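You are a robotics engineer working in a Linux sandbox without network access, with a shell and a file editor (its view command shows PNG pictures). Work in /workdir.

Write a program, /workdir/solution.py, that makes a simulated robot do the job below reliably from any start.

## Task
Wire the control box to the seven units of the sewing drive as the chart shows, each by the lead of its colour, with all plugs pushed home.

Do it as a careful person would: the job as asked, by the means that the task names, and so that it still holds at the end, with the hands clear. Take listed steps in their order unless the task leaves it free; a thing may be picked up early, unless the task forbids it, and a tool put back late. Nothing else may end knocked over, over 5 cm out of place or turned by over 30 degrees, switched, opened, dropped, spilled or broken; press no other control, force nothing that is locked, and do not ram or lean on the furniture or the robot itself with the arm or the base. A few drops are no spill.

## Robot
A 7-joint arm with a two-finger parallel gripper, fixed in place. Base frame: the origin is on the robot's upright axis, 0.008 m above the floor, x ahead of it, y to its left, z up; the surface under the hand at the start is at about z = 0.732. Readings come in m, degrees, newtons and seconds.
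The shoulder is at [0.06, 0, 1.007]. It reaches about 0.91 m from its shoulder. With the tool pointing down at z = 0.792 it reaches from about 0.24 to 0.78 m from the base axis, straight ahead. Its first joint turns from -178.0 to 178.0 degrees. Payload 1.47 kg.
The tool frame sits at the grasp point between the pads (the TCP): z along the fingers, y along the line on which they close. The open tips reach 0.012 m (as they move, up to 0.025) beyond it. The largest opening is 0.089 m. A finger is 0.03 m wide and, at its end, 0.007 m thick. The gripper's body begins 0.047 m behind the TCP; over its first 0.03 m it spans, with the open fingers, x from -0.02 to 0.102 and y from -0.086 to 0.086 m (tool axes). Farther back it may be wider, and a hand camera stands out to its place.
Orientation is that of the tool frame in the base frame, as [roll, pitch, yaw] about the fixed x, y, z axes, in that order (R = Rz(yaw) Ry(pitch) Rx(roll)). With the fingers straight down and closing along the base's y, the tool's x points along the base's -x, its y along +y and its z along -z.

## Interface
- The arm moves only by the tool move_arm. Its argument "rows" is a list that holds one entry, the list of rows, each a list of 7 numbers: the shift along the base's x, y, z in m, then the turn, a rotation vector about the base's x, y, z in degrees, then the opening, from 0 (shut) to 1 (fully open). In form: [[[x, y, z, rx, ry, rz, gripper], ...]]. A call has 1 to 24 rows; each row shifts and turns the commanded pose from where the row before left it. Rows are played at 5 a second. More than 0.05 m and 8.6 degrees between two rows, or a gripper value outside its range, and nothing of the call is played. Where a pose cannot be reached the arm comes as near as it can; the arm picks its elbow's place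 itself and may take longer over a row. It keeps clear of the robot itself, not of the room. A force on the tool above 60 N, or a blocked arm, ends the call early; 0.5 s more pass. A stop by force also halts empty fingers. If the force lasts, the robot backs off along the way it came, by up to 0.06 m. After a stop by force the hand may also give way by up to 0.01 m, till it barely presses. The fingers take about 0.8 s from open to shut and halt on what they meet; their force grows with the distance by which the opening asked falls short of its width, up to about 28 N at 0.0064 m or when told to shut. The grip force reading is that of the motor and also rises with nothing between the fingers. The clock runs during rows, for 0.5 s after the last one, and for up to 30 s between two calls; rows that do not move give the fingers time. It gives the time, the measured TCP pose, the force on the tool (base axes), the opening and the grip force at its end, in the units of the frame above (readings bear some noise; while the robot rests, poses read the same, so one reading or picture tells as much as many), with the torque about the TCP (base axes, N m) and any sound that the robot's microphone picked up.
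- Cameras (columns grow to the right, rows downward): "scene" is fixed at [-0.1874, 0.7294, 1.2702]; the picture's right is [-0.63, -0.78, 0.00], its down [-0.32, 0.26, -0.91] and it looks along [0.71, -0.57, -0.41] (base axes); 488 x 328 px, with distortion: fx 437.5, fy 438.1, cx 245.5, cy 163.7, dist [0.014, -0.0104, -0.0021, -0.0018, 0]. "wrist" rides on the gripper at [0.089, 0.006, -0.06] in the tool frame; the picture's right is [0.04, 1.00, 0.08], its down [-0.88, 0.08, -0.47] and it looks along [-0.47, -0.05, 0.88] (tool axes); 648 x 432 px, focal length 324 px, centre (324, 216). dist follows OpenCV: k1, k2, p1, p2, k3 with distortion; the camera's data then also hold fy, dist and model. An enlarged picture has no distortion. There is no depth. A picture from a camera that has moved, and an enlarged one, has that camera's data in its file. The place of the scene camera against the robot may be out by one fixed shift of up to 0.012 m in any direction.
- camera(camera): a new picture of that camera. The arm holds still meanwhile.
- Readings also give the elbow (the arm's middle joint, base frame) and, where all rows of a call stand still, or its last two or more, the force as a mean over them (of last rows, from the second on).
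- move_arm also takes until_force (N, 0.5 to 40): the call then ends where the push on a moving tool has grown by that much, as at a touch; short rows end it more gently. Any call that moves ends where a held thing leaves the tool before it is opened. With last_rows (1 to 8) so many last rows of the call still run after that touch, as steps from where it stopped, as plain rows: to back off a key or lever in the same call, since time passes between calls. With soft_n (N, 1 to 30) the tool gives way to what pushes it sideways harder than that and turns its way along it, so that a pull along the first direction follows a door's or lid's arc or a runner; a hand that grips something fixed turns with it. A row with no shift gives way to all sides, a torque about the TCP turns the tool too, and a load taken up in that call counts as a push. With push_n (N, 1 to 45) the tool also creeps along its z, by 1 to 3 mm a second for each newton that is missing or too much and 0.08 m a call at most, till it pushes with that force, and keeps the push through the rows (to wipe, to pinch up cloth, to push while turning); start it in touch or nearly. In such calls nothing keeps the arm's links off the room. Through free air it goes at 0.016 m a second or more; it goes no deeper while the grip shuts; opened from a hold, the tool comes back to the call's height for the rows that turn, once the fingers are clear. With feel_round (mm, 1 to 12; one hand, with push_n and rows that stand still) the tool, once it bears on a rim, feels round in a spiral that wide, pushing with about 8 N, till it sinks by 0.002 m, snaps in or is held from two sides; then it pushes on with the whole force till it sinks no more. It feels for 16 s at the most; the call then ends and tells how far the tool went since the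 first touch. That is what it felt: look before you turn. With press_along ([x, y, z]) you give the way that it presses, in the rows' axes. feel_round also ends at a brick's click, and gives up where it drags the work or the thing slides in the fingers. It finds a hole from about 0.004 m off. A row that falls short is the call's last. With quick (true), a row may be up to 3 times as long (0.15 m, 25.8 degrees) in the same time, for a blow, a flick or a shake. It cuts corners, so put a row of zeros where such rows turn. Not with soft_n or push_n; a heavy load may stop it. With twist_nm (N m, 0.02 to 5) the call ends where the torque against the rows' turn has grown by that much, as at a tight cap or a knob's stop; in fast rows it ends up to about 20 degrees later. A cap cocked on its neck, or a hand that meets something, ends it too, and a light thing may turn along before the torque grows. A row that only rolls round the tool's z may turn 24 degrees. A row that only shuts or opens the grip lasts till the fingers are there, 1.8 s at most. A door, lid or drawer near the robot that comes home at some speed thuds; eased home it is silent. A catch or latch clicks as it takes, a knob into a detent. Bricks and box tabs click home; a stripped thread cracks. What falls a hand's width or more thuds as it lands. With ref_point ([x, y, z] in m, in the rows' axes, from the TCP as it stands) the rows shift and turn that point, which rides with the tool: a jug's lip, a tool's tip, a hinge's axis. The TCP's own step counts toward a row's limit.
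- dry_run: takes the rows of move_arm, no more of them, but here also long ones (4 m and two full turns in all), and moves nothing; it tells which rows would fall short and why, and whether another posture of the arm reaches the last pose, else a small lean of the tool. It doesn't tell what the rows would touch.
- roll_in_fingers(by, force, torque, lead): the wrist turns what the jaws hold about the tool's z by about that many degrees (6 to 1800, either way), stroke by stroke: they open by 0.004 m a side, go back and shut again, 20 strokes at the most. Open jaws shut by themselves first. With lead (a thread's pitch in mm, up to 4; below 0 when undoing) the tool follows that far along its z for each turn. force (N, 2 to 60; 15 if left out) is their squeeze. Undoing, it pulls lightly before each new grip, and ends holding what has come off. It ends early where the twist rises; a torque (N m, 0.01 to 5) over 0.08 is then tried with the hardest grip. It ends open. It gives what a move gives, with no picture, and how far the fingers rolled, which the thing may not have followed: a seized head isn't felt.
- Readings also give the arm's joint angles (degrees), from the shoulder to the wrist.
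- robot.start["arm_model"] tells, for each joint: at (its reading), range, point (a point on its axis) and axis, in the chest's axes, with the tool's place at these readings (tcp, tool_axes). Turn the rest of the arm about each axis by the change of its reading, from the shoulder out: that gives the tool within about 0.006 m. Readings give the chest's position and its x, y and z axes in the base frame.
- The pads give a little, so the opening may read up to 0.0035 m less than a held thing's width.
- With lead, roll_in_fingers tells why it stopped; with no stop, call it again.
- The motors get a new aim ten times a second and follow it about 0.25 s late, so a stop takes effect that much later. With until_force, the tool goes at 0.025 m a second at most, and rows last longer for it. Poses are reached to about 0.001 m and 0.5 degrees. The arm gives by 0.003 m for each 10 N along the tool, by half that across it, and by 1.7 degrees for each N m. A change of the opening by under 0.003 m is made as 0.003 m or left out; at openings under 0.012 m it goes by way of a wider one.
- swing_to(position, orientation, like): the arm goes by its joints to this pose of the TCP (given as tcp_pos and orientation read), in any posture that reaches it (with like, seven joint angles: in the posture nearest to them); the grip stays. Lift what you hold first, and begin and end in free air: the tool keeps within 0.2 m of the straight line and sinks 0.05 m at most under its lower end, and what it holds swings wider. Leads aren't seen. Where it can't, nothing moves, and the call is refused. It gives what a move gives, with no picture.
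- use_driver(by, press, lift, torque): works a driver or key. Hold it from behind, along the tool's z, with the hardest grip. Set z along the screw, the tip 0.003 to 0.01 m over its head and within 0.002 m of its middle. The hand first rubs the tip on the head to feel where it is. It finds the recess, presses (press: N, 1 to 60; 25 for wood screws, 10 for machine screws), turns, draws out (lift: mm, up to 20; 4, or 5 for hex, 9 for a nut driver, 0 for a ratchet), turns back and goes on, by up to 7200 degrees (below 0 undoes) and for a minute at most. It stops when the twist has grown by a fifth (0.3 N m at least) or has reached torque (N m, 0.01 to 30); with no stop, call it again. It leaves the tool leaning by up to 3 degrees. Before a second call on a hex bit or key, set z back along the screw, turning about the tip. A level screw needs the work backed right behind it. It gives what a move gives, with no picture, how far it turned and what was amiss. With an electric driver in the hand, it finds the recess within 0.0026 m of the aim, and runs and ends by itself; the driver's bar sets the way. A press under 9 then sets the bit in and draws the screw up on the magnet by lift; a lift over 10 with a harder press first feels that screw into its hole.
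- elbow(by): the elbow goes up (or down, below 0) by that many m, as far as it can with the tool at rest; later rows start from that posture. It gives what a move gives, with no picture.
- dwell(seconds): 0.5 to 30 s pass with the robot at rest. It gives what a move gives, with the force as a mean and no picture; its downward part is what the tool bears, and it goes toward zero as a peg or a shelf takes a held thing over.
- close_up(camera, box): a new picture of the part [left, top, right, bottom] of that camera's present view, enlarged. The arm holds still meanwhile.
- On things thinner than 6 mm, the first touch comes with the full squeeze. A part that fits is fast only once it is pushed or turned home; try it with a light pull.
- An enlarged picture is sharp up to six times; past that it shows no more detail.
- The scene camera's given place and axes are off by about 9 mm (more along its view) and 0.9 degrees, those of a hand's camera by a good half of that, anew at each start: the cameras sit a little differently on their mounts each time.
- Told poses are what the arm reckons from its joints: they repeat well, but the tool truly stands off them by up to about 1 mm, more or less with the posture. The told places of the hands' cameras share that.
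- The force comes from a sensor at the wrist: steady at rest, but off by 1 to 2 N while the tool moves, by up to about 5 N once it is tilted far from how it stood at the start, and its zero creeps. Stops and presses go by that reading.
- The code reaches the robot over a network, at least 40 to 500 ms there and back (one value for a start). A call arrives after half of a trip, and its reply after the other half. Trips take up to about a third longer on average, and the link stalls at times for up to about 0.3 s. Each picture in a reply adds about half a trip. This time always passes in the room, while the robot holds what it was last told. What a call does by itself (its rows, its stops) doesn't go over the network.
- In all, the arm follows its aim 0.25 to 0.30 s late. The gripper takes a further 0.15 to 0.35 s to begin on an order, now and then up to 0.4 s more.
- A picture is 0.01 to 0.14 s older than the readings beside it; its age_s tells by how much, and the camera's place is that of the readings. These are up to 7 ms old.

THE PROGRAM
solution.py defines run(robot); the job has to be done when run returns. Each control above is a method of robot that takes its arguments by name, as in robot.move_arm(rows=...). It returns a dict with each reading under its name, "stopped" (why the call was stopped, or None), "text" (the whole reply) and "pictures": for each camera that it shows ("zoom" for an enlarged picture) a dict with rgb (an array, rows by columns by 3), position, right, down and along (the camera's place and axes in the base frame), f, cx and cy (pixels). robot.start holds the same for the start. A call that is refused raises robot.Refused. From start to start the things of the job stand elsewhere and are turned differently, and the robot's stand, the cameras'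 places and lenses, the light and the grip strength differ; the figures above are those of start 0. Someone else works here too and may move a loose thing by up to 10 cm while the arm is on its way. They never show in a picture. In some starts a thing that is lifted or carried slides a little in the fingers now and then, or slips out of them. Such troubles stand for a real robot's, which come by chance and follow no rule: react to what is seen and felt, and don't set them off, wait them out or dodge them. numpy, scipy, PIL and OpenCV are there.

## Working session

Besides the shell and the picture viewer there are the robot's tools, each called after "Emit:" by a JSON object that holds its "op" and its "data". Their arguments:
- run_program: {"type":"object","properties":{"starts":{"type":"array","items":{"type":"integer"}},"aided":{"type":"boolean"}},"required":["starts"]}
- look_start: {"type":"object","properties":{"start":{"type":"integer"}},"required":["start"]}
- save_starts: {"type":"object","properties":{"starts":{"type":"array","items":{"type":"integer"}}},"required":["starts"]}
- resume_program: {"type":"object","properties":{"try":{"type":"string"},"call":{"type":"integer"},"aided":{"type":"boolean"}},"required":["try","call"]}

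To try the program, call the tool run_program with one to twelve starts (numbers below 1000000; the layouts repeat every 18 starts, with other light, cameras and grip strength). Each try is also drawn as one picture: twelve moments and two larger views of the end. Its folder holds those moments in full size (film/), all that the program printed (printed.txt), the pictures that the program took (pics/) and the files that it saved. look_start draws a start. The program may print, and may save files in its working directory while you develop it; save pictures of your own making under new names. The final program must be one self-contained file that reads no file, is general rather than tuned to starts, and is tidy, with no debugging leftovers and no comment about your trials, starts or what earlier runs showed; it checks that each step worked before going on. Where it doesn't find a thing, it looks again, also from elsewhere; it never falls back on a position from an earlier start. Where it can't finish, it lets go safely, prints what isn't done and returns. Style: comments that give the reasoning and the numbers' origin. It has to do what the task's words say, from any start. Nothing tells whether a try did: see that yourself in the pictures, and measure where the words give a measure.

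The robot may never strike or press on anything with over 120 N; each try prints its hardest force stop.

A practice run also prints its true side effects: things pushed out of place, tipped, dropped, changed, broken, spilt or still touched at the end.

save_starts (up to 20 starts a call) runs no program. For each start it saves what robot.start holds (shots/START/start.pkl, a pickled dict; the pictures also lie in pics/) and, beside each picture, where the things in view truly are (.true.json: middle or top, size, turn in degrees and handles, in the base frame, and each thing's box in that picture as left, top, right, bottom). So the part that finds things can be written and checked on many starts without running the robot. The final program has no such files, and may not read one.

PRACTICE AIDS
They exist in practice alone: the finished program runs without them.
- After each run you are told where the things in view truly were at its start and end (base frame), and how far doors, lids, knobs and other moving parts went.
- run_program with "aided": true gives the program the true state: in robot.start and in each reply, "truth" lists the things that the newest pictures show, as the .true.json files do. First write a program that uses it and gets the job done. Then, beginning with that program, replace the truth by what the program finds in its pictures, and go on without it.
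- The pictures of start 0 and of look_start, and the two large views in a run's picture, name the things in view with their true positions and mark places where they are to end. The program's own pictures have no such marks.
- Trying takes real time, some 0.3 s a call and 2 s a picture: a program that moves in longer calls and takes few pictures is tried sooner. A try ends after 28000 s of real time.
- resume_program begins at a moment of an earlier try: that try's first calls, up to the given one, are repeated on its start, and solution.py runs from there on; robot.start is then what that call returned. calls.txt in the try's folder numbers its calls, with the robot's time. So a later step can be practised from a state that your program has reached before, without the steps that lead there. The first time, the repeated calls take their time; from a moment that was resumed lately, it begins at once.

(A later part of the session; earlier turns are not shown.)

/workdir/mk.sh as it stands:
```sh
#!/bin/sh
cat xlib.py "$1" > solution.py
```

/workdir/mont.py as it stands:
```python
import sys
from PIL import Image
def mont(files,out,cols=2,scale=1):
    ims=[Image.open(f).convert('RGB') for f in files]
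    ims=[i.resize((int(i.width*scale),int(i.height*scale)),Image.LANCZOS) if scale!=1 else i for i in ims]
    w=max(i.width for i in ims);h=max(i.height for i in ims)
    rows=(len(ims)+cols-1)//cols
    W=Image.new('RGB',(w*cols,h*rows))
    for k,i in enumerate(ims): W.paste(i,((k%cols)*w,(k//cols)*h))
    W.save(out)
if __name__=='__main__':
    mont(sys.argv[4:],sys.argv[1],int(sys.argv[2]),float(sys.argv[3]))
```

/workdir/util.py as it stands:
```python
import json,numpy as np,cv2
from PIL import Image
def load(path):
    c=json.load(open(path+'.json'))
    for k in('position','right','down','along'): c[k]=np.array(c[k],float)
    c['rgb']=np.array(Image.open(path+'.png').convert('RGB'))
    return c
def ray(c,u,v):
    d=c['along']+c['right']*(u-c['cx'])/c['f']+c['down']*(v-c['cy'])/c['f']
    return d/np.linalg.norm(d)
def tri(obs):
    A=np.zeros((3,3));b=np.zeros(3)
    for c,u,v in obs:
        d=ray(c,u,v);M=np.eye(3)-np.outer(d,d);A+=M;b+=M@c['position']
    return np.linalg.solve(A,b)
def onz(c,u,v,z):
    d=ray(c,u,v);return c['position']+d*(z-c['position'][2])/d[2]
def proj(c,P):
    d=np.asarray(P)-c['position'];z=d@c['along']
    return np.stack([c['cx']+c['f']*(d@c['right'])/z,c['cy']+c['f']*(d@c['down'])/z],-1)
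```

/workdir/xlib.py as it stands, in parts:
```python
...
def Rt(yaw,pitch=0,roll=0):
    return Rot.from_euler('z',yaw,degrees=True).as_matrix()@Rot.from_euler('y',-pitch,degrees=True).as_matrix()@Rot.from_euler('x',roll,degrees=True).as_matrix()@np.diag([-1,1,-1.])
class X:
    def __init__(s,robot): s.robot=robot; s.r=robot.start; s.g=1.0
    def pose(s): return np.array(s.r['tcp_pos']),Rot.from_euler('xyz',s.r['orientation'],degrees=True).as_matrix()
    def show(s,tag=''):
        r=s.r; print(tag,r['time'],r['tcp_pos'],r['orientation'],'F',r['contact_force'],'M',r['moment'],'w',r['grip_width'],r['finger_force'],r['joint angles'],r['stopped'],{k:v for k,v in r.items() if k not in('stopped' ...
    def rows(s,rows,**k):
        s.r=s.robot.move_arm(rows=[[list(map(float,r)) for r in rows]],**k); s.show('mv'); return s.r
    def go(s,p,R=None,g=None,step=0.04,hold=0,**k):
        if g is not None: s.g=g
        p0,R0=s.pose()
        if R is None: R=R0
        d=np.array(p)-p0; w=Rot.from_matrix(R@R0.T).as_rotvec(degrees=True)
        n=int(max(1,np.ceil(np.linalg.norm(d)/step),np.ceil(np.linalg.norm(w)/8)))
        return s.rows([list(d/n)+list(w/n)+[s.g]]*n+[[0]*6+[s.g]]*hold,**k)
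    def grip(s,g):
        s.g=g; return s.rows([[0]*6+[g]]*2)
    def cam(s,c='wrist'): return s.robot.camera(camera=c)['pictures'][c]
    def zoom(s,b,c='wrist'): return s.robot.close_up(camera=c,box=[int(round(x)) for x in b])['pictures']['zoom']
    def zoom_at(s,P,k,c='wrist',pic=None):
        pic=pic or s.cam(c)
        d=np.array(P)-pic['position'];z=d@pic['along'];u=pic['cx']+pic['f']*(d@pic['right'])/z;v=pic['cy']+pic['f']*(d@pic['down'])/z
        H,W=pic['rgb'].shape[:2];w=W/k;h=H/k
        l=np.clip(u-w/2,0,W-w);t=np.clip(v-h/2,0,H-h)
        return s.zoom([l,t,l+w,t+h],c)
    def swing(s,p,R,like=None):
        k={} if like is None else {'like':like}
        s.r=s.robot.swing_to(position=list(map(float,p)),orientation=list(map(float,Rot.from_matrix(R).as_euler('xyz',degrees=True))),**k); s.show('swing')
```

View /workdir/v/m.png

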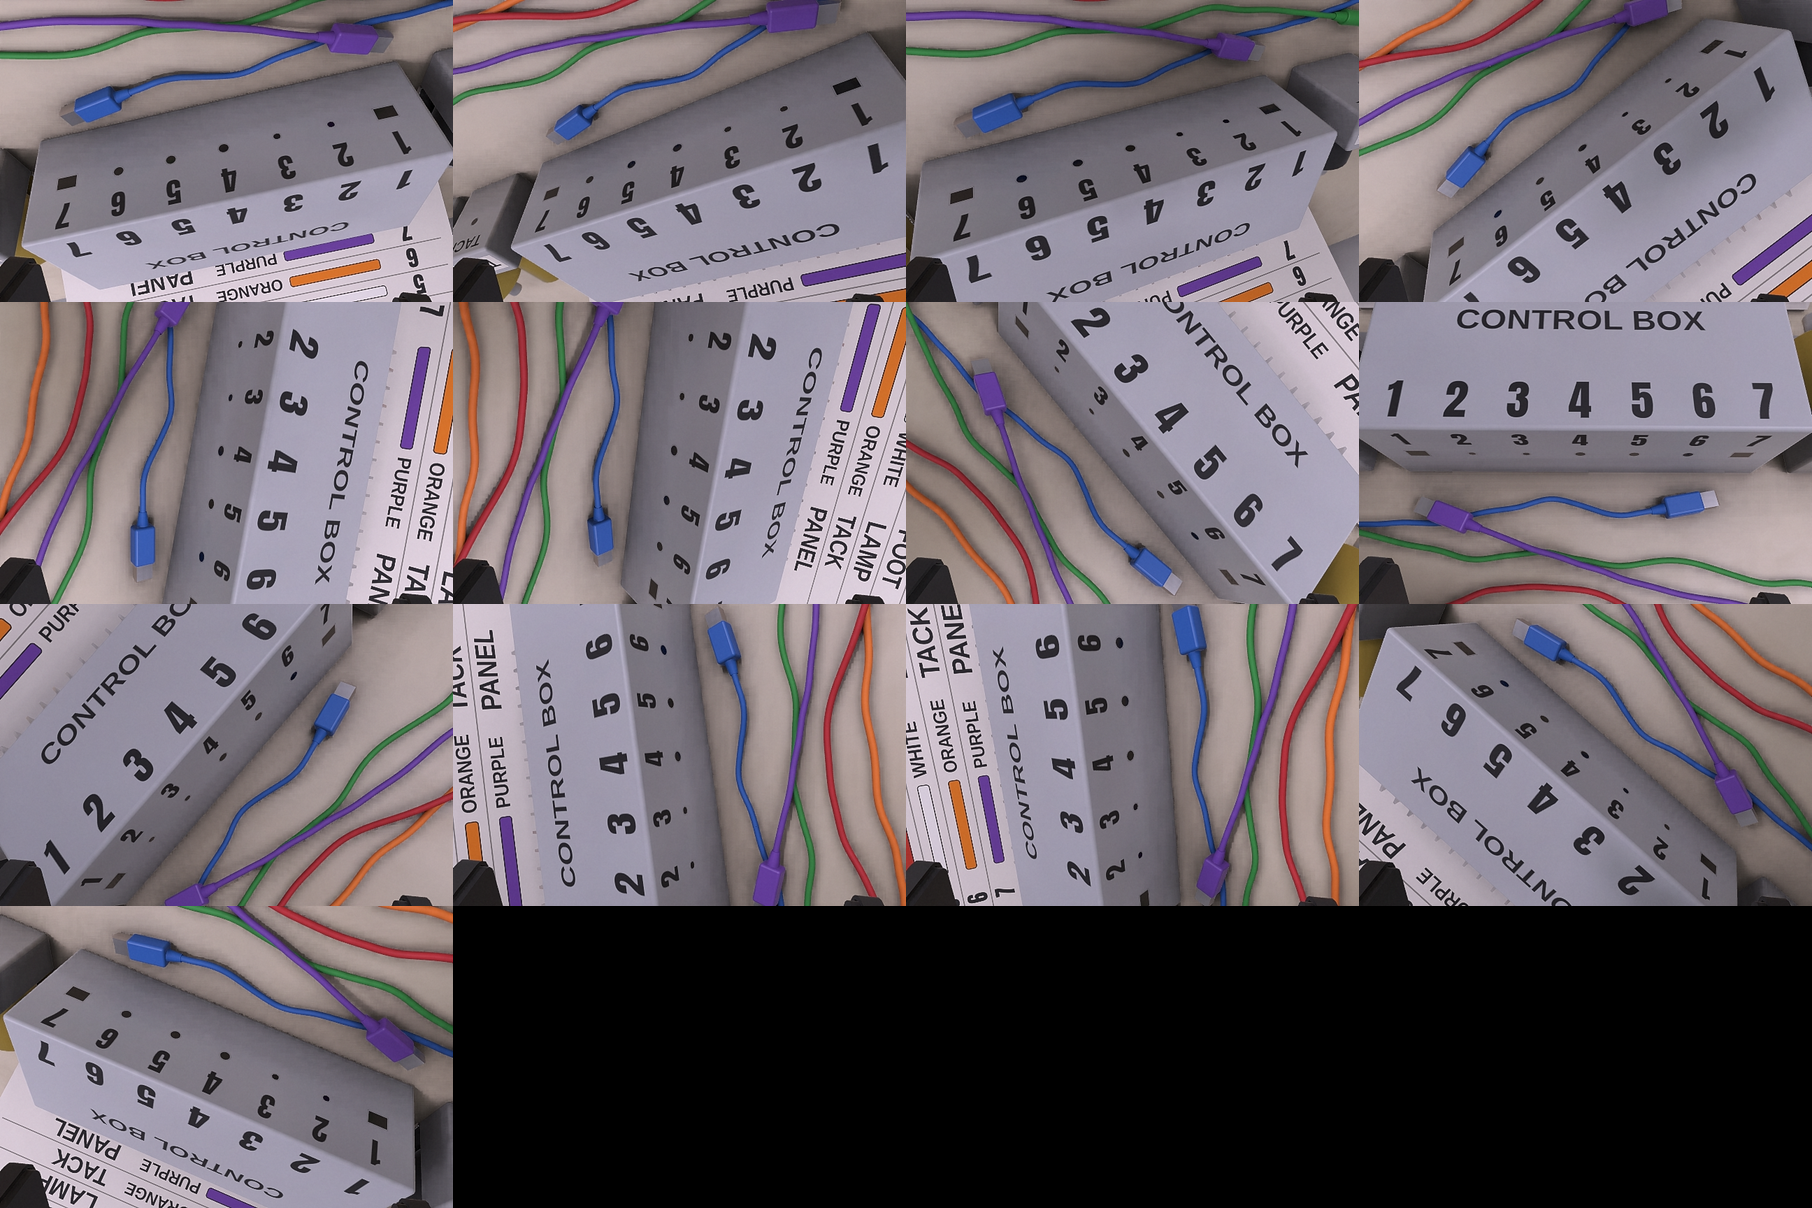

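```bash
cd /workdir && cat > ba0.py <<'EOF'
from util import *
import glob
from scipy.optimize import least_squares
from scipy.spatial.transform import Rotation as Rot
np.set_printoptions(precision=4,suppress=True,linewidth=150)
def blobs(pic,size=25):
    g=cv2.GaussianBlur(pic['rgb'].astype(np.float32).mean(2),(0,0),0.7)
    bg=cv2.morphologyEx(g,cv2.MORPH_CLOSE,cv2.getStructuringElement(cv2.MORPH_ELLIPSE,(size,size)))
    d=1-g/np.maximum(bg,1)
    n,l,st,c=cv2.connectedComponentsWithStats((d>0.25).astype(np.uint8))
    out=[]
    for i in range(1,n):
        x,y,w,h,a=st[i]
        if a<6 or a>1500 or x<2 or y<2 or x+w>g.shape[1]-2 or y+h>g.shape[0]-2: continue
        out.append(c[i]+0.5)
    return np.array(out)
pics=[load(f[:-4]) for f in sorted(glob.glob('runs/005_start0/pics/*zoom.png'))]
B=[blobs(p) for p in pics]
a=np.array([0.5964,-0.0136,0.778]);b=np.array([0.5895,0.2018,0.778])
L=[a+(b-a)*k/6 for k in range(7)]
L=np.array(L+[p+[0,0,.024] for p in L]+[p+[.016,0,.045] for p in L])
def corr(p,x):
    R=np.stack([p['right'],p['down'],p['along']],1);R2=R@Rot.from_rotvec(x[3:6]).as_matrix()
    return dict(p,position=p['position']+R@x[:3],right=R2[:,0],down=R2[:,1],along=R2[:,2],f=p['f']*(1+x[6]))
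x=np.zeros(7)
for gate,usef in ((20,0),(14,0),(8,0),(4,0),(3,0),(3,1)):
    obs=[]
    for i,(p,b) in enumerate(zip(pics,B)):
        uv=proj(corr(p,x),L)
        for j,q in enumerate(uv):
            d=np.linalg.norm(b-q,axis=1)
            if d.min()<gate: obs.append((i,j,*b[d.argmin()]))
    obs=np.array(obs);I=obs[:,0].astype(int);J=obs[:,1].astype(int)
    def f(z):
        LL=z[7:].reshape(-1,3);r=np.zeros((len(obs),2))
        for i,p in enumerate(pics): r[I==i]=proj(corr(p,z[:7]),LL[J[I==i]])-obs[I==i,2:]
        return np.r_[r.ravel(),z[6]*(1 if usef else 1e5),(z[7:]-L.ravel())*10]
    s=least_squares(f,np.r_[x,L.ravel()],loss='soft_l1',x_scale=1e-3)
    x=s.x[:7];L=s.x[7:].reshape(-1,3);r=s.fun[:2*len(obs)].reshape(-1,2)
    print(len(obs),x[:3]*1e3,np.degrees(x[3:6]),x[6],np.sqrt((r**2).mean()))
    if gate==3 and not usef:
        print(L[:7],L[[10,17]]);print([np.round(r[I==i].mean(0),1).tolist() for i in range(len(pics))])
        np.save('cal0.npy',x)
print(L[:7])
EOF
python3 ba0.py
```

```text
243 [ 3.4094  1.2362 26.0308] [ 0.2751 -0.3614  0.3194] -1.5664402443967169e-09 0.36350188477656126
244 [ 3.3906  1.2326 26.1151] [ 0.2746 -0.3569  0.3139] -1.2249752595927275e-09 0.36526195578108195
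244 [ 3.3905  1.2326 26.1167] [ 0.2746 -0.3569  0.3139] -1.2247961137879115e-09 0.3652621437002496
244 [ 3.3905  1.2326 26.1167] [ 0.2746 -0.3569  0.3139] -1.2247879259706216e-09 0.3652621457896405
244 [ 3.3905  1.2326 26.1167] [ 0.2746 -0.3569  0.3139] -1.2247879259706216e-09 0.3652621457896405
[[ 0.5965 -0.0023  0.7758]
 [ 0.5951  0.0298  0.7758]
 [ 0.5937  0.0619  0.7759]
 [ 0.5924  0.0939  0.7758]
 [ 0.5909  0.126   0.7758]
 [ 0.5896  0.158   0.7759]
 [ 0.5883  0.1902  0.7758]] [[0.5925 0.0937 0.7979]
 [0.6093 0.0943 0.8118]]
[[-0.1, 0.2], [-0.2, 0.3], [0.1, 0.1], [-0.3, -0.1], [0.1, 0.2], [0.1, -0.8], [0.7, -0.3], [-0.4, 0.1], [0.1, 0.6], [0.4, -0.2], [0.1, 0.0], [-0.7, -0.2], [0.3, -0.1]]
244 [ 3.3914  1.2474 26.2314] [ 0.2785 -0.3569  0.3155] -0.0012466056292980297 0.3652119423464196
[[ 0.5965 -0.0023  0.7758]
 [ 0.5951  0.0298  0.7758]
 [ 0.5937  0.0619  0.7759]
 [ 0.5924  0.0939  0.7758]
 [ 0.5909  0.126   0.7758]
 [ 0.5896  0.1581  0.7759]
 [ 0.5883  0.1902  0.7758]]
```

```bash
cd /workdir && sed -i "s#^pics=.*#pics=[load(f[:-4]) for f in sorted(glob.glob('runs/005_start0/pics/*zoom.png'))+['runs/002_start0/pics/000_wrist.png','runs/002_start0/pics/002_wrist.png','runs/002_start0/pics/003_zoom.png','runs/002_start0/pics/007_wrist.png','runs/002_start0/pics/010_wrist.png']]#" ba0.py && python3 ba0.py && python3 - <<'EOF'
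import sys; sys.path.insert(0,'/workdir')
from util import *
from scipy.spatial.transform import Rotation as Rot
np.set_printoptions(precision=4,suppress=True,linewidth=150)
x=np.load('cal0.npy')
def corr(p):
    R=np.stack([p['right'],p['down'],p['along']],1);R2=R@Rot.from_rotvec(x[3:6]).as_matrix()
    return dict(p,position=p['position']+R@x[:3],right=R2[:,0],down=R2[:,1],along=R2[:,2])
P='runs/002_start0/pics/'
z=corr(load(P+'015_zoom'))
for u,v in [(247,234),(278,266),(372,340),(397,366),(260,280),(296,246)]: print(onz(z,u,v,0.738))
z=corr(load(P+'011_zoom'))
for u,v in [(232,212),(184,203),(84,187),(48,182)]: print(onz(z,u,v,0.738))
a=corr(load(P+'000_wrist'));c=corr(load(P+'007_wrist'));d=corr(load(P+'010_wrist'))
for p,q in zip([(81,277),(135,280),(187,282),(243,285)],[(68,289),(180,297),(293,306),(423,317)]): print(tri([(a,*p),(c,*q)]),onz(c,*q,.7758))
for q in [(207,287),(352,299),(550,314)]: print(onz(d,*q,.7758))
EOF
```

```text
297 [3.4249 1.3993 8.3506] [ 0.301  -0.2947  0.2807] -9.588088995172604e-09 1.457317594502307
297 [3.2748 1.3869 8.7324] [ 0.2985 -0.2577  0.1908] -5.670589648047982e-09 0.4227148233380025
297 [3.2748 1.3869 8.7324] [ 0.2985 -0.2577  0.1908] -5.670255526567891e-09 0.4227145195734245
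297 [3.2748 1.3869 8.7324] [ 0.2985 -0.2577  0.1908] -5.670262828714595e-09 0.42271451879128746
297 [3.2748 1.3869 8.7324] [ 0.2985 -0.2577  0.1908] -5.670259284714076e-09 0.42271451887083317
[[ 0.597  -0.01    0.7757]
 [ 0.5956  0.0247  0.7756]
 [ 0.5939  0.0594  0.7757]
 [ 0.5924  0.0941  0.7757]
 [ 0.5907  0.1287  0.7756]
 [ 0.5892  0.1634  0.7755]
 [ 0.5877  0.1981  0.7755]] [[0.5924 0.0938 0.7996]
 [0.6105 0.0945 0.8146]]
[[0.0, 0.2], [-0.2, 0.4], [0.1, 0.1], [-0.4, 0.1], [0.2, 0.0], [0.1, -0.7], [0.8, -0.4], [-0.5, -0.0], [0.1, 0.7], [0.4, -0.2], [0.3, 0.2], [-0.5, -0.2], [0.3, -0.2], [-0.0, -0.0], [-0.4, -0.1], [-1.0, 0.0], [0.5, -0.3], [0.5, 0.2]]
297 [3.2942 1.4336 8.925 ] [ 0.3105 -0.2627  0.1923] -0.0010837844499890057 0.422877532942032
[[ 0.597  -0.01    0.7757]
 [ 0.5956  0.0247  0.7756]
 [ 0.5939  0.0594  0.7757]
 [ 0.5924  0.0941  0.7757]
 [ 0.5907  0.1287  0.7756]
 [ 0.5892  0.1634  0.7756]
 [ 0.5877  0.1981  0.7755]]
[ 0.3934 -0.1477  0.738 ]
[ 0.4006 -0.1412  0.738 ]
[ 0.4182 -0.12    0.738 ]
[ 0.425  -0.1139  0.738 ]
[ 0.4045 -0.145   0.738 ]
[ 0.3954 -0.1374  0.738 ]
[0.5548 0.319  0.738 ]
[0.5519 0.3058 0.738 ]
[0.5473 0.2785 0.738 ]
[0.5461 0.2688 0.738 ]
[ 0.6106 -0.325   0.7762] [ 0.612  -0.3259  0.7758]
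[ 0.6083 -0.246   0.7752] [ 0.6062 -0.245   0.7758]
[ 0.6037 -0.1704  0.7754] [ 0.6029 -0.1705  0.7758]
[ 0.5998 -0.0908  0.776 ] [ 0.6008 -0.0906  0.7758]
[0.5812 0.2798 0.7758]
[0.5789 0.3637 0.7758]
[0.5738 0.4673 0.7758]
```

```bash
cd /workdir && python3 - <<'EOF'
s=open('xlib.py').read()
s=s.replace("r=s.r; print(tag,","r=s.r; log(tag,").replace("'truth','pictures','arm_model')","'truth','pictures','arm_model',\"joints allow a turn about the tool's z of\")").replace("r['joint angles'],r['stopped']","[round(a) for a in r['joint angles']],r['stopped']")
s=s.replace("class X:","def log(*a):\n    with open('log.txt','a') as f: print(*a,file=f)\ndef U(a): return np.array([np.cos(np.radians(a)),np.sin(np.radians(a)),0])\nclass X:")
s+='''    def turn_to(s,p,yaw0,yaw1,g=None):
        p0=s.pose()[0];n=int(np.ceil(abs(yaw1-yaw0)/170))or 1
        for k in range(1,n+1): s.go(p0+(np.array(p)-p0)*k/n,Rt(yaw0+(yaw1-yaw0)*k/n),g)
    def plugs(s):
        for t in s.r.get('truth',[]):
            if 'plug' in t['name']: log('   ',t['name'],t['centre'],t['yaw'],t['tilt'])
'''
open('xlib.py','w').write(s)
EOF
cat > e3.py <<'EOF'
def run(robot):
    x=X(robot)
    ph=-133;d=U(ph);sh=np.array([0.4010,-0.1410,0])
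    G=sh-d*0.020
    x.turn_to(G+[0,0,.85],0,-313,0.28)
    x.r=robot.elbow(by=0.3);x.show('elbow')
    x.go(G+[0,0,.775],Rt(-313),hold=1)
    x.cam()
    x.go(G+[0,0,.75],Rt(-313),until_force=3)
    x.go(x.pose()[0]+[0,0,.001],Rt(-313),hold=1)
    z=x.pose()[0][2]
    x.grip(0)
    x.cam()
    x.go(G+[0,0,.83],Rt(-313),hold=1)
    p=x.cam();x.zoom_at(x.pose()[0]+d*.02-[0,0,.019],3,pic=p)
    n=U(2.7);S=np.array([0.5924,0.0941,0.7757]);zz=S[2]+z-0.738
    A=S-n*(0.02+0.0097);A[2]=zz
    x.turn_to(A-n*.04+[0,0,.03],-313,-177.3)
    x.go(A-n*.04,Rt(-177.3),hold=1)
    p=x.cam();x.zoom_at(x.pose()[0]+n*.02-[0,0,.019],3,pic=p)
    x.go(A-n*.003,Rt(-177.3),hold=1)
    x.go(A-n*.003,Rt(-177.3),hold=1)
    log('A',A)
    for k in range(12):
        x.rows([[*(n*.002),0,0,0,0],[0]*7,[0]*7])
        if x.r['contact_force'][0]<-40: break
    x.grip(0.27)
    x.go(x.pose()[0]+[0,0,.05]);x.go(x.pose()[0]-n*.075)
    p=x.cam();x.zoom_at(S,3,pic=p)
    log(robot.camera(camera='wrist')['truth'])
EOF
./mk.sh e3.py
```

```text
(no output)
```

Emit:
{"op": "run_program", "data": {"starts": [0], "aided": true}}

```text
start 0: the program ran to its end; ended at 52 s after 36 calls; force stops 0; side effects: none; picture: runs/006_start0/film.png
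truly, at the start (base frame, m): blue lead middle [0.546, 0.271, 0.735]; blue plug middle [0.523, 0.527, 0.738], turned 4.0 degrees; blue plug middle [0.571, 0.018, 0.738], turned -167.0 degrees; green lead middle [0.526, 0.038, 0.735]; green plug middle [0.55, 0.294, 0.738], turned -12.0 degrees; green plug middle [0.506, -0.219, 0.738], turned 175.0 degrees; yellow lead middle [0.336, 0.111, 0.735]; yellow plug middle [0.335, 0.359, 0.738], turned 18.0 degrees; yellow plug middle [0.323, -0.125, 0.738], turned -138.0 degrees; red lead middle [0.477, 0.101, 0.737]; red plug middle [0.438, 0.344, 0.738], turned 18.0 degrees; red plug middle [0.41, -0.131, 0.738], turned 137.0 degrees; white lead middle [0.373, 0.014, 0.735]; white plug middle [0.393, 0.269, 0.738], turned -4.0 degrees; white plug middle [0.36, -0.242, 0.738], turned 178.0 degrees; orange lead middle [0.476, 0.194, 0.735]
truly, at the end (base frame, m): blue lead middle [0.546, 0.271, 0.735]; blue plug middle [0.523, 0.527, 0.738], turned 4.0 degrees; blue plug middle [0.571, 0.018, 0.738], turned -167.0 degrees; green lead middle [0.529, 0.038, 0.735]; green plug middle [0.55, 0.295, 0.738], turned -7.0 degrees; green plug middle [0.506, -0.219, 0.738], turned 175.0 degrees; yellow lead middle [0.336, 0.111, 0.735]; yellow plug middle [0.335, 0.359, 0.738], turned 18.0 degrees; yellow plug middle [0.323, -0.125, 0.738], turned -138.0 degrees; red lead middle [0.503, 0.176, 0.749]; red plug middle [0.419, 0.37, 0.738], turned 44.0 degrees; red plug middle [0.579, 0.094, 0.776], turned -87.0 degrees; white lead middle [0.373, 0.014, 0.735]; white plug middle [0.393, 0.269, 0.738], turned -4.0 degrees; white plug middle [0.36, -0.242, 0.738], turned 178.0 degrees; orange lead middle [0.476, 0.194, 0.735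]
```

```bash
cd /workdir && D=$(ls -d runs/* | tail -1); python3 mont.py v/m.png 3 0.8 $(ls $D/pics/*.png | sed -n 3,11p); ls $D; cut -c1-260 $D/log.txt
```

```text
calls.txt
film
film.png
log.txt
pics
printed.txt
solution.py
mv 4.7 [0.4019, -0.0471, 0.9536] [-179.9, 0.2, 23.2] F [0.1, 0.1, -0.1] M [-0.01, 0.02, 0.0] w 0.0248 0.0 [32, -29, -36, 141, -18, 64, -15] None {}
mv 9.5 [0.4145, -0.1268, 0.8496] [180.0, 0.0, -132.9] F [0.2, -0.3, 0.2] M [0.04, 0.03, 0.0] w 0.0248 0.0 [5, -7, -24, 146, -5, 41, 117] None {}
elbow 10.6 [0.4144, -0.1266, 0.8499] [180.0, 0.0, -132.7] F [0.1, -0.1, 0.2] M [0.01, 0.03, 0.0] w 0.0248 0.1 [5, -8, -24, 146, -5, 41, 117] None {'out of reach, approached as far as the arm can': 'row 1'}
mv 12.0 [0.4146, -0.1265, 0.7751] [179.8, -0.2, -133.2] F [0.1, -0.2, 0.2] M [0.05, 0.01, 0.0] w 0.0248 0.0 [5, 6, -24, 148, 5, 27, 110] None {}
mv 14.3 [0.4145, -0.1268, 0.7575] [179.8, -0.1, -133.2] F [0.0, 0.1, 0.9] M [0.05, 0.04, 0.02] w 0.0248 0.1 [4, 9, -23, 148, 9, 24, 107] stopped in row 1: the force on the tool changed by as much as was asked; the commanded pose now lies on the row's line, as 
mv 15.5 [0.4144, -0.1267, 0.7585] [-179.7, -0.1, -132.7] F [0.2, -0.2, -0.1] M [0.04, 0.04, 0.0] w 0.0248 0.1 [5, 9, -23, 149, 8, 23, 107] None {}
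mv 17.3 [0.4144, -0.1267, 0.7585] [-179.7, -0.1, -132.7] F [0.3, -0.1, 0.3] M [0.02, 0.06, 0.0] w 0.0115 27.9 [5, 9, -23, 149, 8, 23, 107] None {'mean force': [0.18, -0.17, 0.1]}
mv 19.1 [0.4143, -0.1266, 0.8306] [-179.9, 0.1, -133.2] F [0.2, -0.1, -0.3] M [0.02, 0.03, 0.0] w 0.0115 28.1 [6, -5, -26, 147, -3, 37, 116] None {}
mv 24.1 [0.5235, 0.0919, 0.8252] [179.8, 0.2, 2.7] F [0.1, -0.1, -0.1] M [0.03, 0.02, 0.01] w 0.0115 27.8 [17, 13, -6, 127, 2, 41, 7] None {}
mv 25.4 [0.5223, 0.0906, 0.7959] [-179.8, -0.2, 2.6] F [-0.2, -0.1, 0.1] M [0.02, -0.02, 0.0] w 0.0115 28.0 [16, 16, -5, 128, 3, 36, 6] None {}
mv 27.4 [0.5602, 0.0919, 0.796] [179.8, 0.1, 3.1] F [-0.2, -0.2, 0.0] M [0.03, -0.02, 0.01] w 0.0115 27.5 [16, 22, -5, 119, 3, 39, 6] None {}
mv 28.6 [0.5599, 0.0936, 0.7959] [-179.9, -0.2, 2.7] F [-0.1, -0.3, 0.1] M [0.05, -0.01, 0.0] w 0.0115 28.1 [15, 22, -5, 120, 3, 39, 6] None {}
A [0.56273297 0.09270094 0.7962    ]
mv 30.0 [0.562, 0.0929, 0.796] [-179.9, -0.2, 2.7] F [0.0, -0.1, -0.1] M [0.02, 0.02, 0.01] w 0.0115 28.0 [15, 22, -5, 119, 3, 39, 6] None {'mean force': [0.07, -0.23, -0.02]}
mv 31.4 [0.5632, 0.093, 0.7959] [-179.8, -0.1, 2.7] F [-0.7, -0.2, 0.1] M [0.04, 0.04, 0.01] w 0.0115 27.6 [15, 22, -5, 119, 3, 39, 6] None {'mean force': [-0.6, -0.2, 0.11]}
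mv 32.8 [0.5652, 0.0932, 0.7962] [-179.9, 0.0, 2.6] F [-2.3, -0.5, -1.2] M [0.02, 0.08, 0.0] w 0.0115 27.9 [15, 22, -5, 118, 3, 40, 6] None {'mean force': [-1.97, -0.19, -0.77]}
mv 34.2 [0.5661, 0.0931, 0.796] [-179.9, 0.1, 2.6] F [-5.2, -1.2, 0.4] M [0.02, 0.15, -0.01] w 0.0115 27.5 [15, 23, -5, 118, 3, 40, 6] None {'mean force': [-5.34, -1.13, 0.35]}
mv 35.6 [0.5671, 0.0931, 0.7961] [-179.9, 0.2, 2.6] F [-7.5, -1.4, 1.6] M [0.03, 0.13, -0.02] w 0.0115 28.0 [15, 23, -5, 117, 3, 40, 5] None {'mean force': [-7.16, -1.16, 1.54]}
mv 37.1 [0.5688, 0.0931, 0.7961] [-179.9, 0.3, 2.6] F [-8.6, -1.4, 2.7] M [-0.01, 0.18, -0.02] w 0.0115 27.8 [15, 23, -5, 117, 3, 40, 5] None {'mean force': [-8.84, -1.36, 2.71]}
mv 38.5 [0.571, 0.0934, 0.7961] [-179.9, 0.2, 2.6] F [-7.5, -1.3, 2.2] M [0.01, 0.13, -0.01] w 0.0115 27.6 [15, 24, -5, 116, 3, 40, 5] None {'mean force': [-8.14, -1.41, 2.33], 'heard': 'snap'}
mv 39.9 [0.5719, 0.0934, 0.796] [-179.9, 0.3, 2.6] F [-11.2, -1.6, 3.5] M [-0.01, 0.13, -0.02] w 0.0115 27.2 [15, 24, -5, 116, 3, 41, 5] None {'mean force': [-10.53, -1.63, 3.39]}
mv 41.3 [0.572, 0.0935, 0.7959] [-179.9, 0.5, 2.6] F [-14.7, -2.2, 5.0] M [0.0, 0.14, -0.03] w 0.0115 28.4 [15, 24, -5, 116, 3, 41, 5] None {'mean force': [-14.48, -2.18, 4.99]}
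mv 42.7 [0.5723, 0.0935, 0.7958] [-179.9, 0.9, 2.6] F [-18.6, -1.9, 6.8] M [0.01, 0.28, -0.06] w 0.0115 28.5 [15, 24, -5, 115, 3, 42, 5] None {'mean force': [-18.31, -2.0, 6.55]}
mv 44.1 [0.5727, 0.0934, 0.7958] [-179.9, 1.2, 2.6] F [-20.7, -2.2, 7.8] M [-0.01, 0.36, -0.05] w 0.0115 27.6 [15, 24, -5, 115, 3, 42, 5] None {'mean force': [-20.54, -2.28, 7.88]}
mv 45.5 [0.574, 0.0936, 0.7952] [-180.0, 1.4, 2.7] F [-22.5, -2.4, 7.6] M [-0.03, 0.46, -0.05] w 0.0112 28.0 [15, 25, -5, 114, 3, 42, 5] None {'mean force': [-22.39, -2.72, 7.48]}
mv 48.2 [0.574, 0.0936, 0.7952] [-180.0, 1.5, 2.6] F [0.1, -0.1, -0.2] M [0.03, 0.02, 0.01] w 0.024 0.1 [15, 25, -5, 114, 3, 42, 5] None {'mean force': [-0.12, -0.17, -0.34]}
mv 49.4 [0.5779, 0.0939, 0.8395] [179.9, 1.1, 2.5] F [-7.4, -0.1, -6.7] M [-0.06, 0.38, 0.08] w 0.024 0.1 [15, 20, -5, 112, 2, 48, 6] None {}
mv 50.6 [0.5088, 0.0907, 0.8464] [179.9, -0.2, 2.6] F [0.3, 0.0, -0.2] M [0.02, 0.06, -0.01] w 0.024 0.0 [16, 8, -5, 129, 1, 43, 8] None {}
[{'name': 'blue lead', 'centre': [0.546, 0.271, 0.735], 'corners': [[0.525, 0.505, 0.738], [0.566, 0.04, 0.738], [0.566, 0.04, 0.738], [0.525, 0.505, 0.738]], 'top_z': 0.738}, {'name': 'blue plug', 'centre': [0.523, 0.527, 0.738], 'size': [0.014, 0.012, 0.049]
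```

View /workdir/v/m.png

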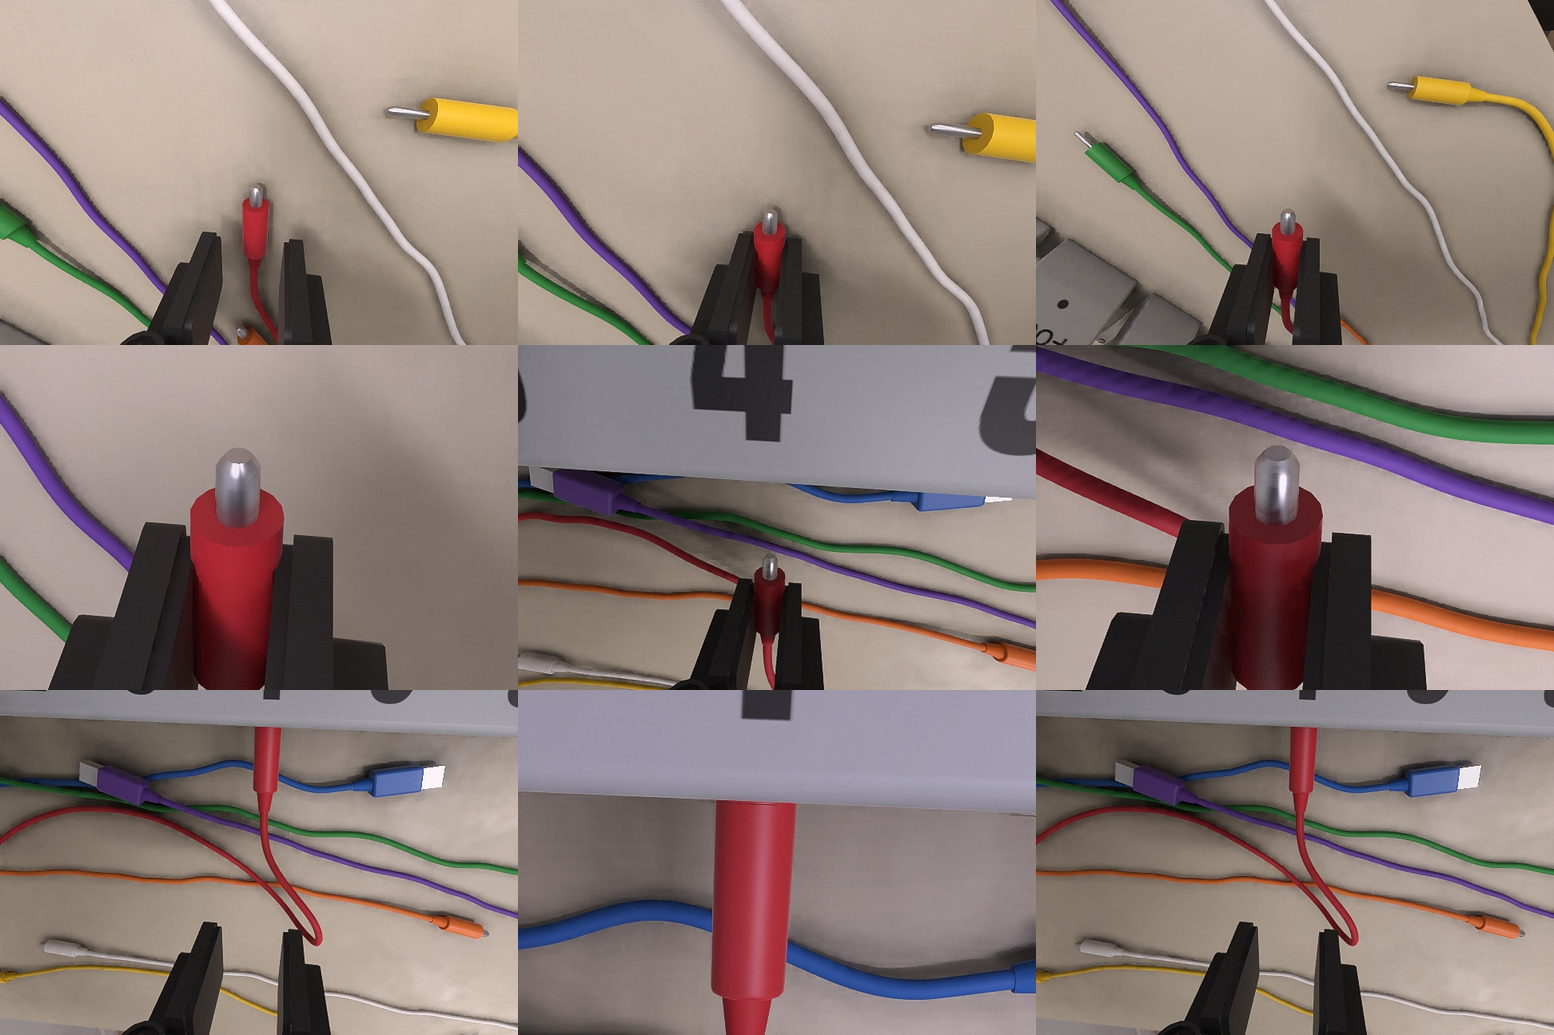

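```bash
cd /workdir && grep -o "stopped in row.*" runs/006_start0/log.txt
python3 - <<'EOF'
import sys; sys.path.insert(0,'/workdir')
from util import *
from scipy.spatial.transform import Rotation as Rot
np.set_printoptions(precision=4,suppress=True,linewidth=150)
x=np.load('cal0.npy')
def corr(p):
    R=np.stack([p['right'],p['down'],p['along']],1);R2=R@Rot.from_rotvec(x[3:6]).as_matrix()
    return dict(p,position=p['position']+R@x[:3],right=R2[:,0],down=R2[:,1],along=R2[:,2])
a=corr(load('runs/004_start0/pics/020_wrist'))
def top(p,z,name,c):
    # orthographic crop
    s=0.0001;n=700
    X,Y=np.meshgrid(c[0]+(np.arange(n)-n/2)*s,c[1]-(np.arange(n)-n/2)*s)
    uv=proj(p,np.stack([X,Y,X*0+z],-1)).astype(np.float32)-.5
    return cv2.remap(p['rgb'],uv[...,0],uv[...,1],cv2.INTER_CUBIC)
c=onz(a,387,333,.744);print(c)
b=corr(load('runs/002_start0/pics/018_zoom'))
Image.fromarray(np.hstack([top(a,.7435,'',c),top(b,.7435,'',[0.571,0.018])])).save('v/m.png')
EOF
```

```text
stopped in row 1: the force on the tool changed by as much as was asked; the commanded pose now lies on the row's line, as far along as the tool got {'stopped in row 1': "the force on the tool changed by as much as was asked; the commanded pose now lies on the row's line, as far along as the tool got"}
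[ 0.4452 -0.3182  0.744 ]
```

View /workdir/v/m.png

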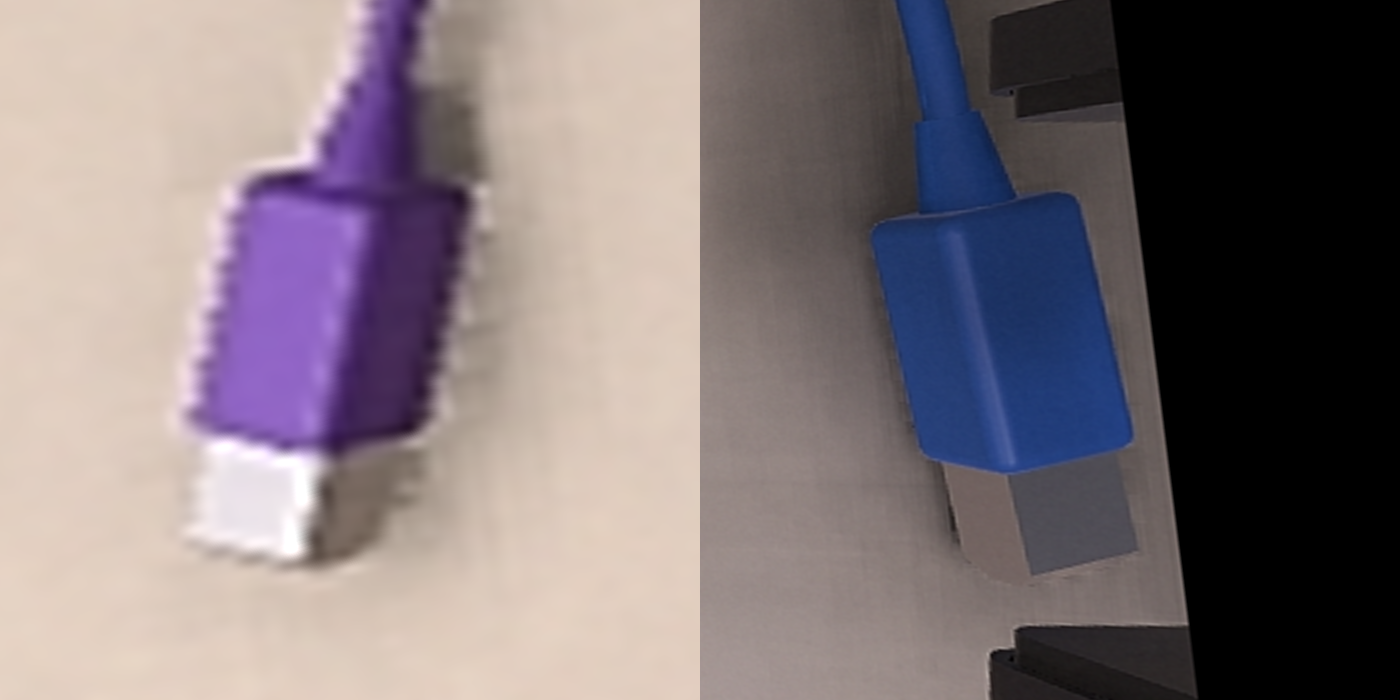

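```bash
cd /workdir && python3 - <<'EOF'
s=open('xlib.py').read()
s=s.replace("def __init__(s,robot): s.robot=robot; s.r=robot.start; s.g=1.0","def __init__(s,robot): s.robot=robot; s.r=robot.start; s.g=1.0; s.cp,s.cR=s.pose()")
s=s.replace("""**k); s.show('mv'); return s.r""","""**k); s.show('mv')
        p0=s.cp.copy()
        for r in rows: s.cp=s.cp+np.array(r[:3]); s.cR=Rot.from_rotvec(r[3:6],degrees=True).as_matrix()@s.cR
        if s.r['stopped']:
            d=s.cp-p0
            if np.linalg.norm(d)>1e-6:
                d/=np.linalg.norm(d); s.cp=p0+d*((s.pose()[0]-p0)@d)
        return s.r""")
s=s.replace("p0,R0=s.pose()\n        if R is None","p0,R0=s.cp,s.cR\n        if R is None")
s=s.replace("r['stopped'],{k:v for k,v in r.items() if k not in(","(r['stopped'] or '')[:40],{k:v for k,v in r.items() if not k.startswith('stopped') and k not in(")
open('xlib.py','w').write(s)
EOF
cat > e4.py <<'EOF'
def run(robot):
    x=X(robot)
    ph=-101;d=U(ph);sh=np.array([0.436,-0.3264,0]);Y=ph-180
    G=sh-d*0.019
    x.turn_to(G+[0,0,.85],0,Y,0.3)
    x.go(G+[0,0,.775],Rt(Y),hold=1)
    x.go(G+[0,0,.75],Rt(Y),until_force=3)
    x.go(x.cp+[0,0,.001],Rt(Y),hold=1)
    z=x.pose()[0][2]
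    x.grip(0)
    x.go(G+[0,0,.83],Rt(Y),hold=1)
    p=x.cam();x.zoom_at(x.pose()[0]+d*.02-[0,0,.019],4,pic=p)
    n=U(2.7);t=U(92.7);S=np.array([0.597,-0.01,0.7757]);zz=S[2]+z-0.738
    A=S-n*(0.019+0.012);A[2]=zz;R=Rt(-177.3)
    x.turn_to(A-n*.04+[0,0,.03],Y,-177.3)
    log('A',A)
    for dy,dz in [(4,0),(3,0),(2,0),(1,0),(-1,0),(-2,0),(-3,0),(0,3),(0,2),(0,1),(0,-1),(0,-2),(0,-3)]:
        B=A+t*dy*1e-3+[0,0,dz*1e-3]
        x.go(B-n*.005,R,hold=1);e0=x.pose()[0]-A
        x.go(B+n*.012,R,until_force=4);e=x.pose()[0]-A
        log('OFF',dy,dz,'start',np.round([e0@t*1e3,e0[2]*1e3],1),'end',np.round([e@n*1e3,e@t*1e3,e[2]*1e3],1),x.r['contact_force'])
        x.go(B-n*.005,R)
    x.go(A-n*.003,R,hold=1)
    for k in range(14):
        x.rows([[*(n*.002),0,0,0,0],[0]*7,[0]*7])
        if 'heard' in x.r: break
    p=x.cam()
    x.go(x.pose()[0],R)
    x.grip(0.3)
    x.go(x.cp+[0,0,.05]);x.go(x.cp-n*.085)
    p=x.cam();x.zoom_at(S,3,pic=p)
EOF
./mk.sh e4.py
```

```text
(no output)
```

Emit:
{"op": "run_program", "data": {"starts": [0], "aided": true}}

```text
start 0: the program ran to its end; ended at 89 s after 67 calls; force stops 0; side effects: none; picture: runs/007_start0/film.png
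truly, at the start (base frame, m): blue lead middle [0.546, 0.271, 0.735]; blue plug middle [0.523, 0.527, 0.738], turned 4.0 degrees; blue plug middle [0.571, 0.018, 0.738], turned -167.0 degrees; green lead middle [0.526, 0.038, 0.735]; green plug middle [0.55, 0.294, 0.738], turned -12.0 degrees; green plug middle [0.506, -0.219, 0.738], turned 175.0 degrees; yellow lead middle [0.336, 0.111, 0.735]; yellow plug middle [0.335, 0.359, 0.738], turned 18.0 degrees; yellow plug middle [0.323, -0.125, 0.738], turned -138.0 degrees; red lead middle [0.477, 0.101, 0.737]; red plug middle [0.438, 0.344, 0.738], turned 18.0 degrees; red plug middle [0.41, -0.131, 0.738], turned 137.0 degrees; white lead middle [0.373, 0.014, 0.735]; white plug middle [0.393, 0.269, 0.738], turned -4.0 degrees; white plug middle [0.36, -0.242, 0.738], turned 178.0 degrees; orange lead middle [0.476, 0.194, 0.735]
truly, at the end (base frame, m): blue lead middle [0.546, 0.271, 0.735]; blue plug middle [0.523, 0.527, 0.738], turned 4.0 degrees; blue plug middle [0.571, 0.018, 0.738], turned -167.0 degrees; green lead middle [0.526, 0.038, 0.735]; green plug middle [0.55, 0.294, 0.738], turned -12.0 degrees; green plug middle [0.506, -0.219, 0.738], turned 175.0 degrees; yellow lead middle [0.336, 0.111, 0.735]; yellow plug middle [0.335, 0.359, 0.738], turned 18.0 degrees; yellow plug middle [0.323, -0.125, 0.738], turned -138.0 degrees; red lead middle [0.477, 0.102, 0.737]; red plug middle [0.438, 0.346, 0.738], turned 21.0 degrees; red plug middle [0.409, -0.131, 0.738], turned 137.0 degrees; white lead middle [0.373, 0.014, 0.735]; white plug middle [0.393, 0.269, 0.738], turned -4.0 degrees; white plug middle [0.36, -0.242, 0.738], turned 178.0 degrees; orange lead middle [0.478, 0.197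, 0.735]
```

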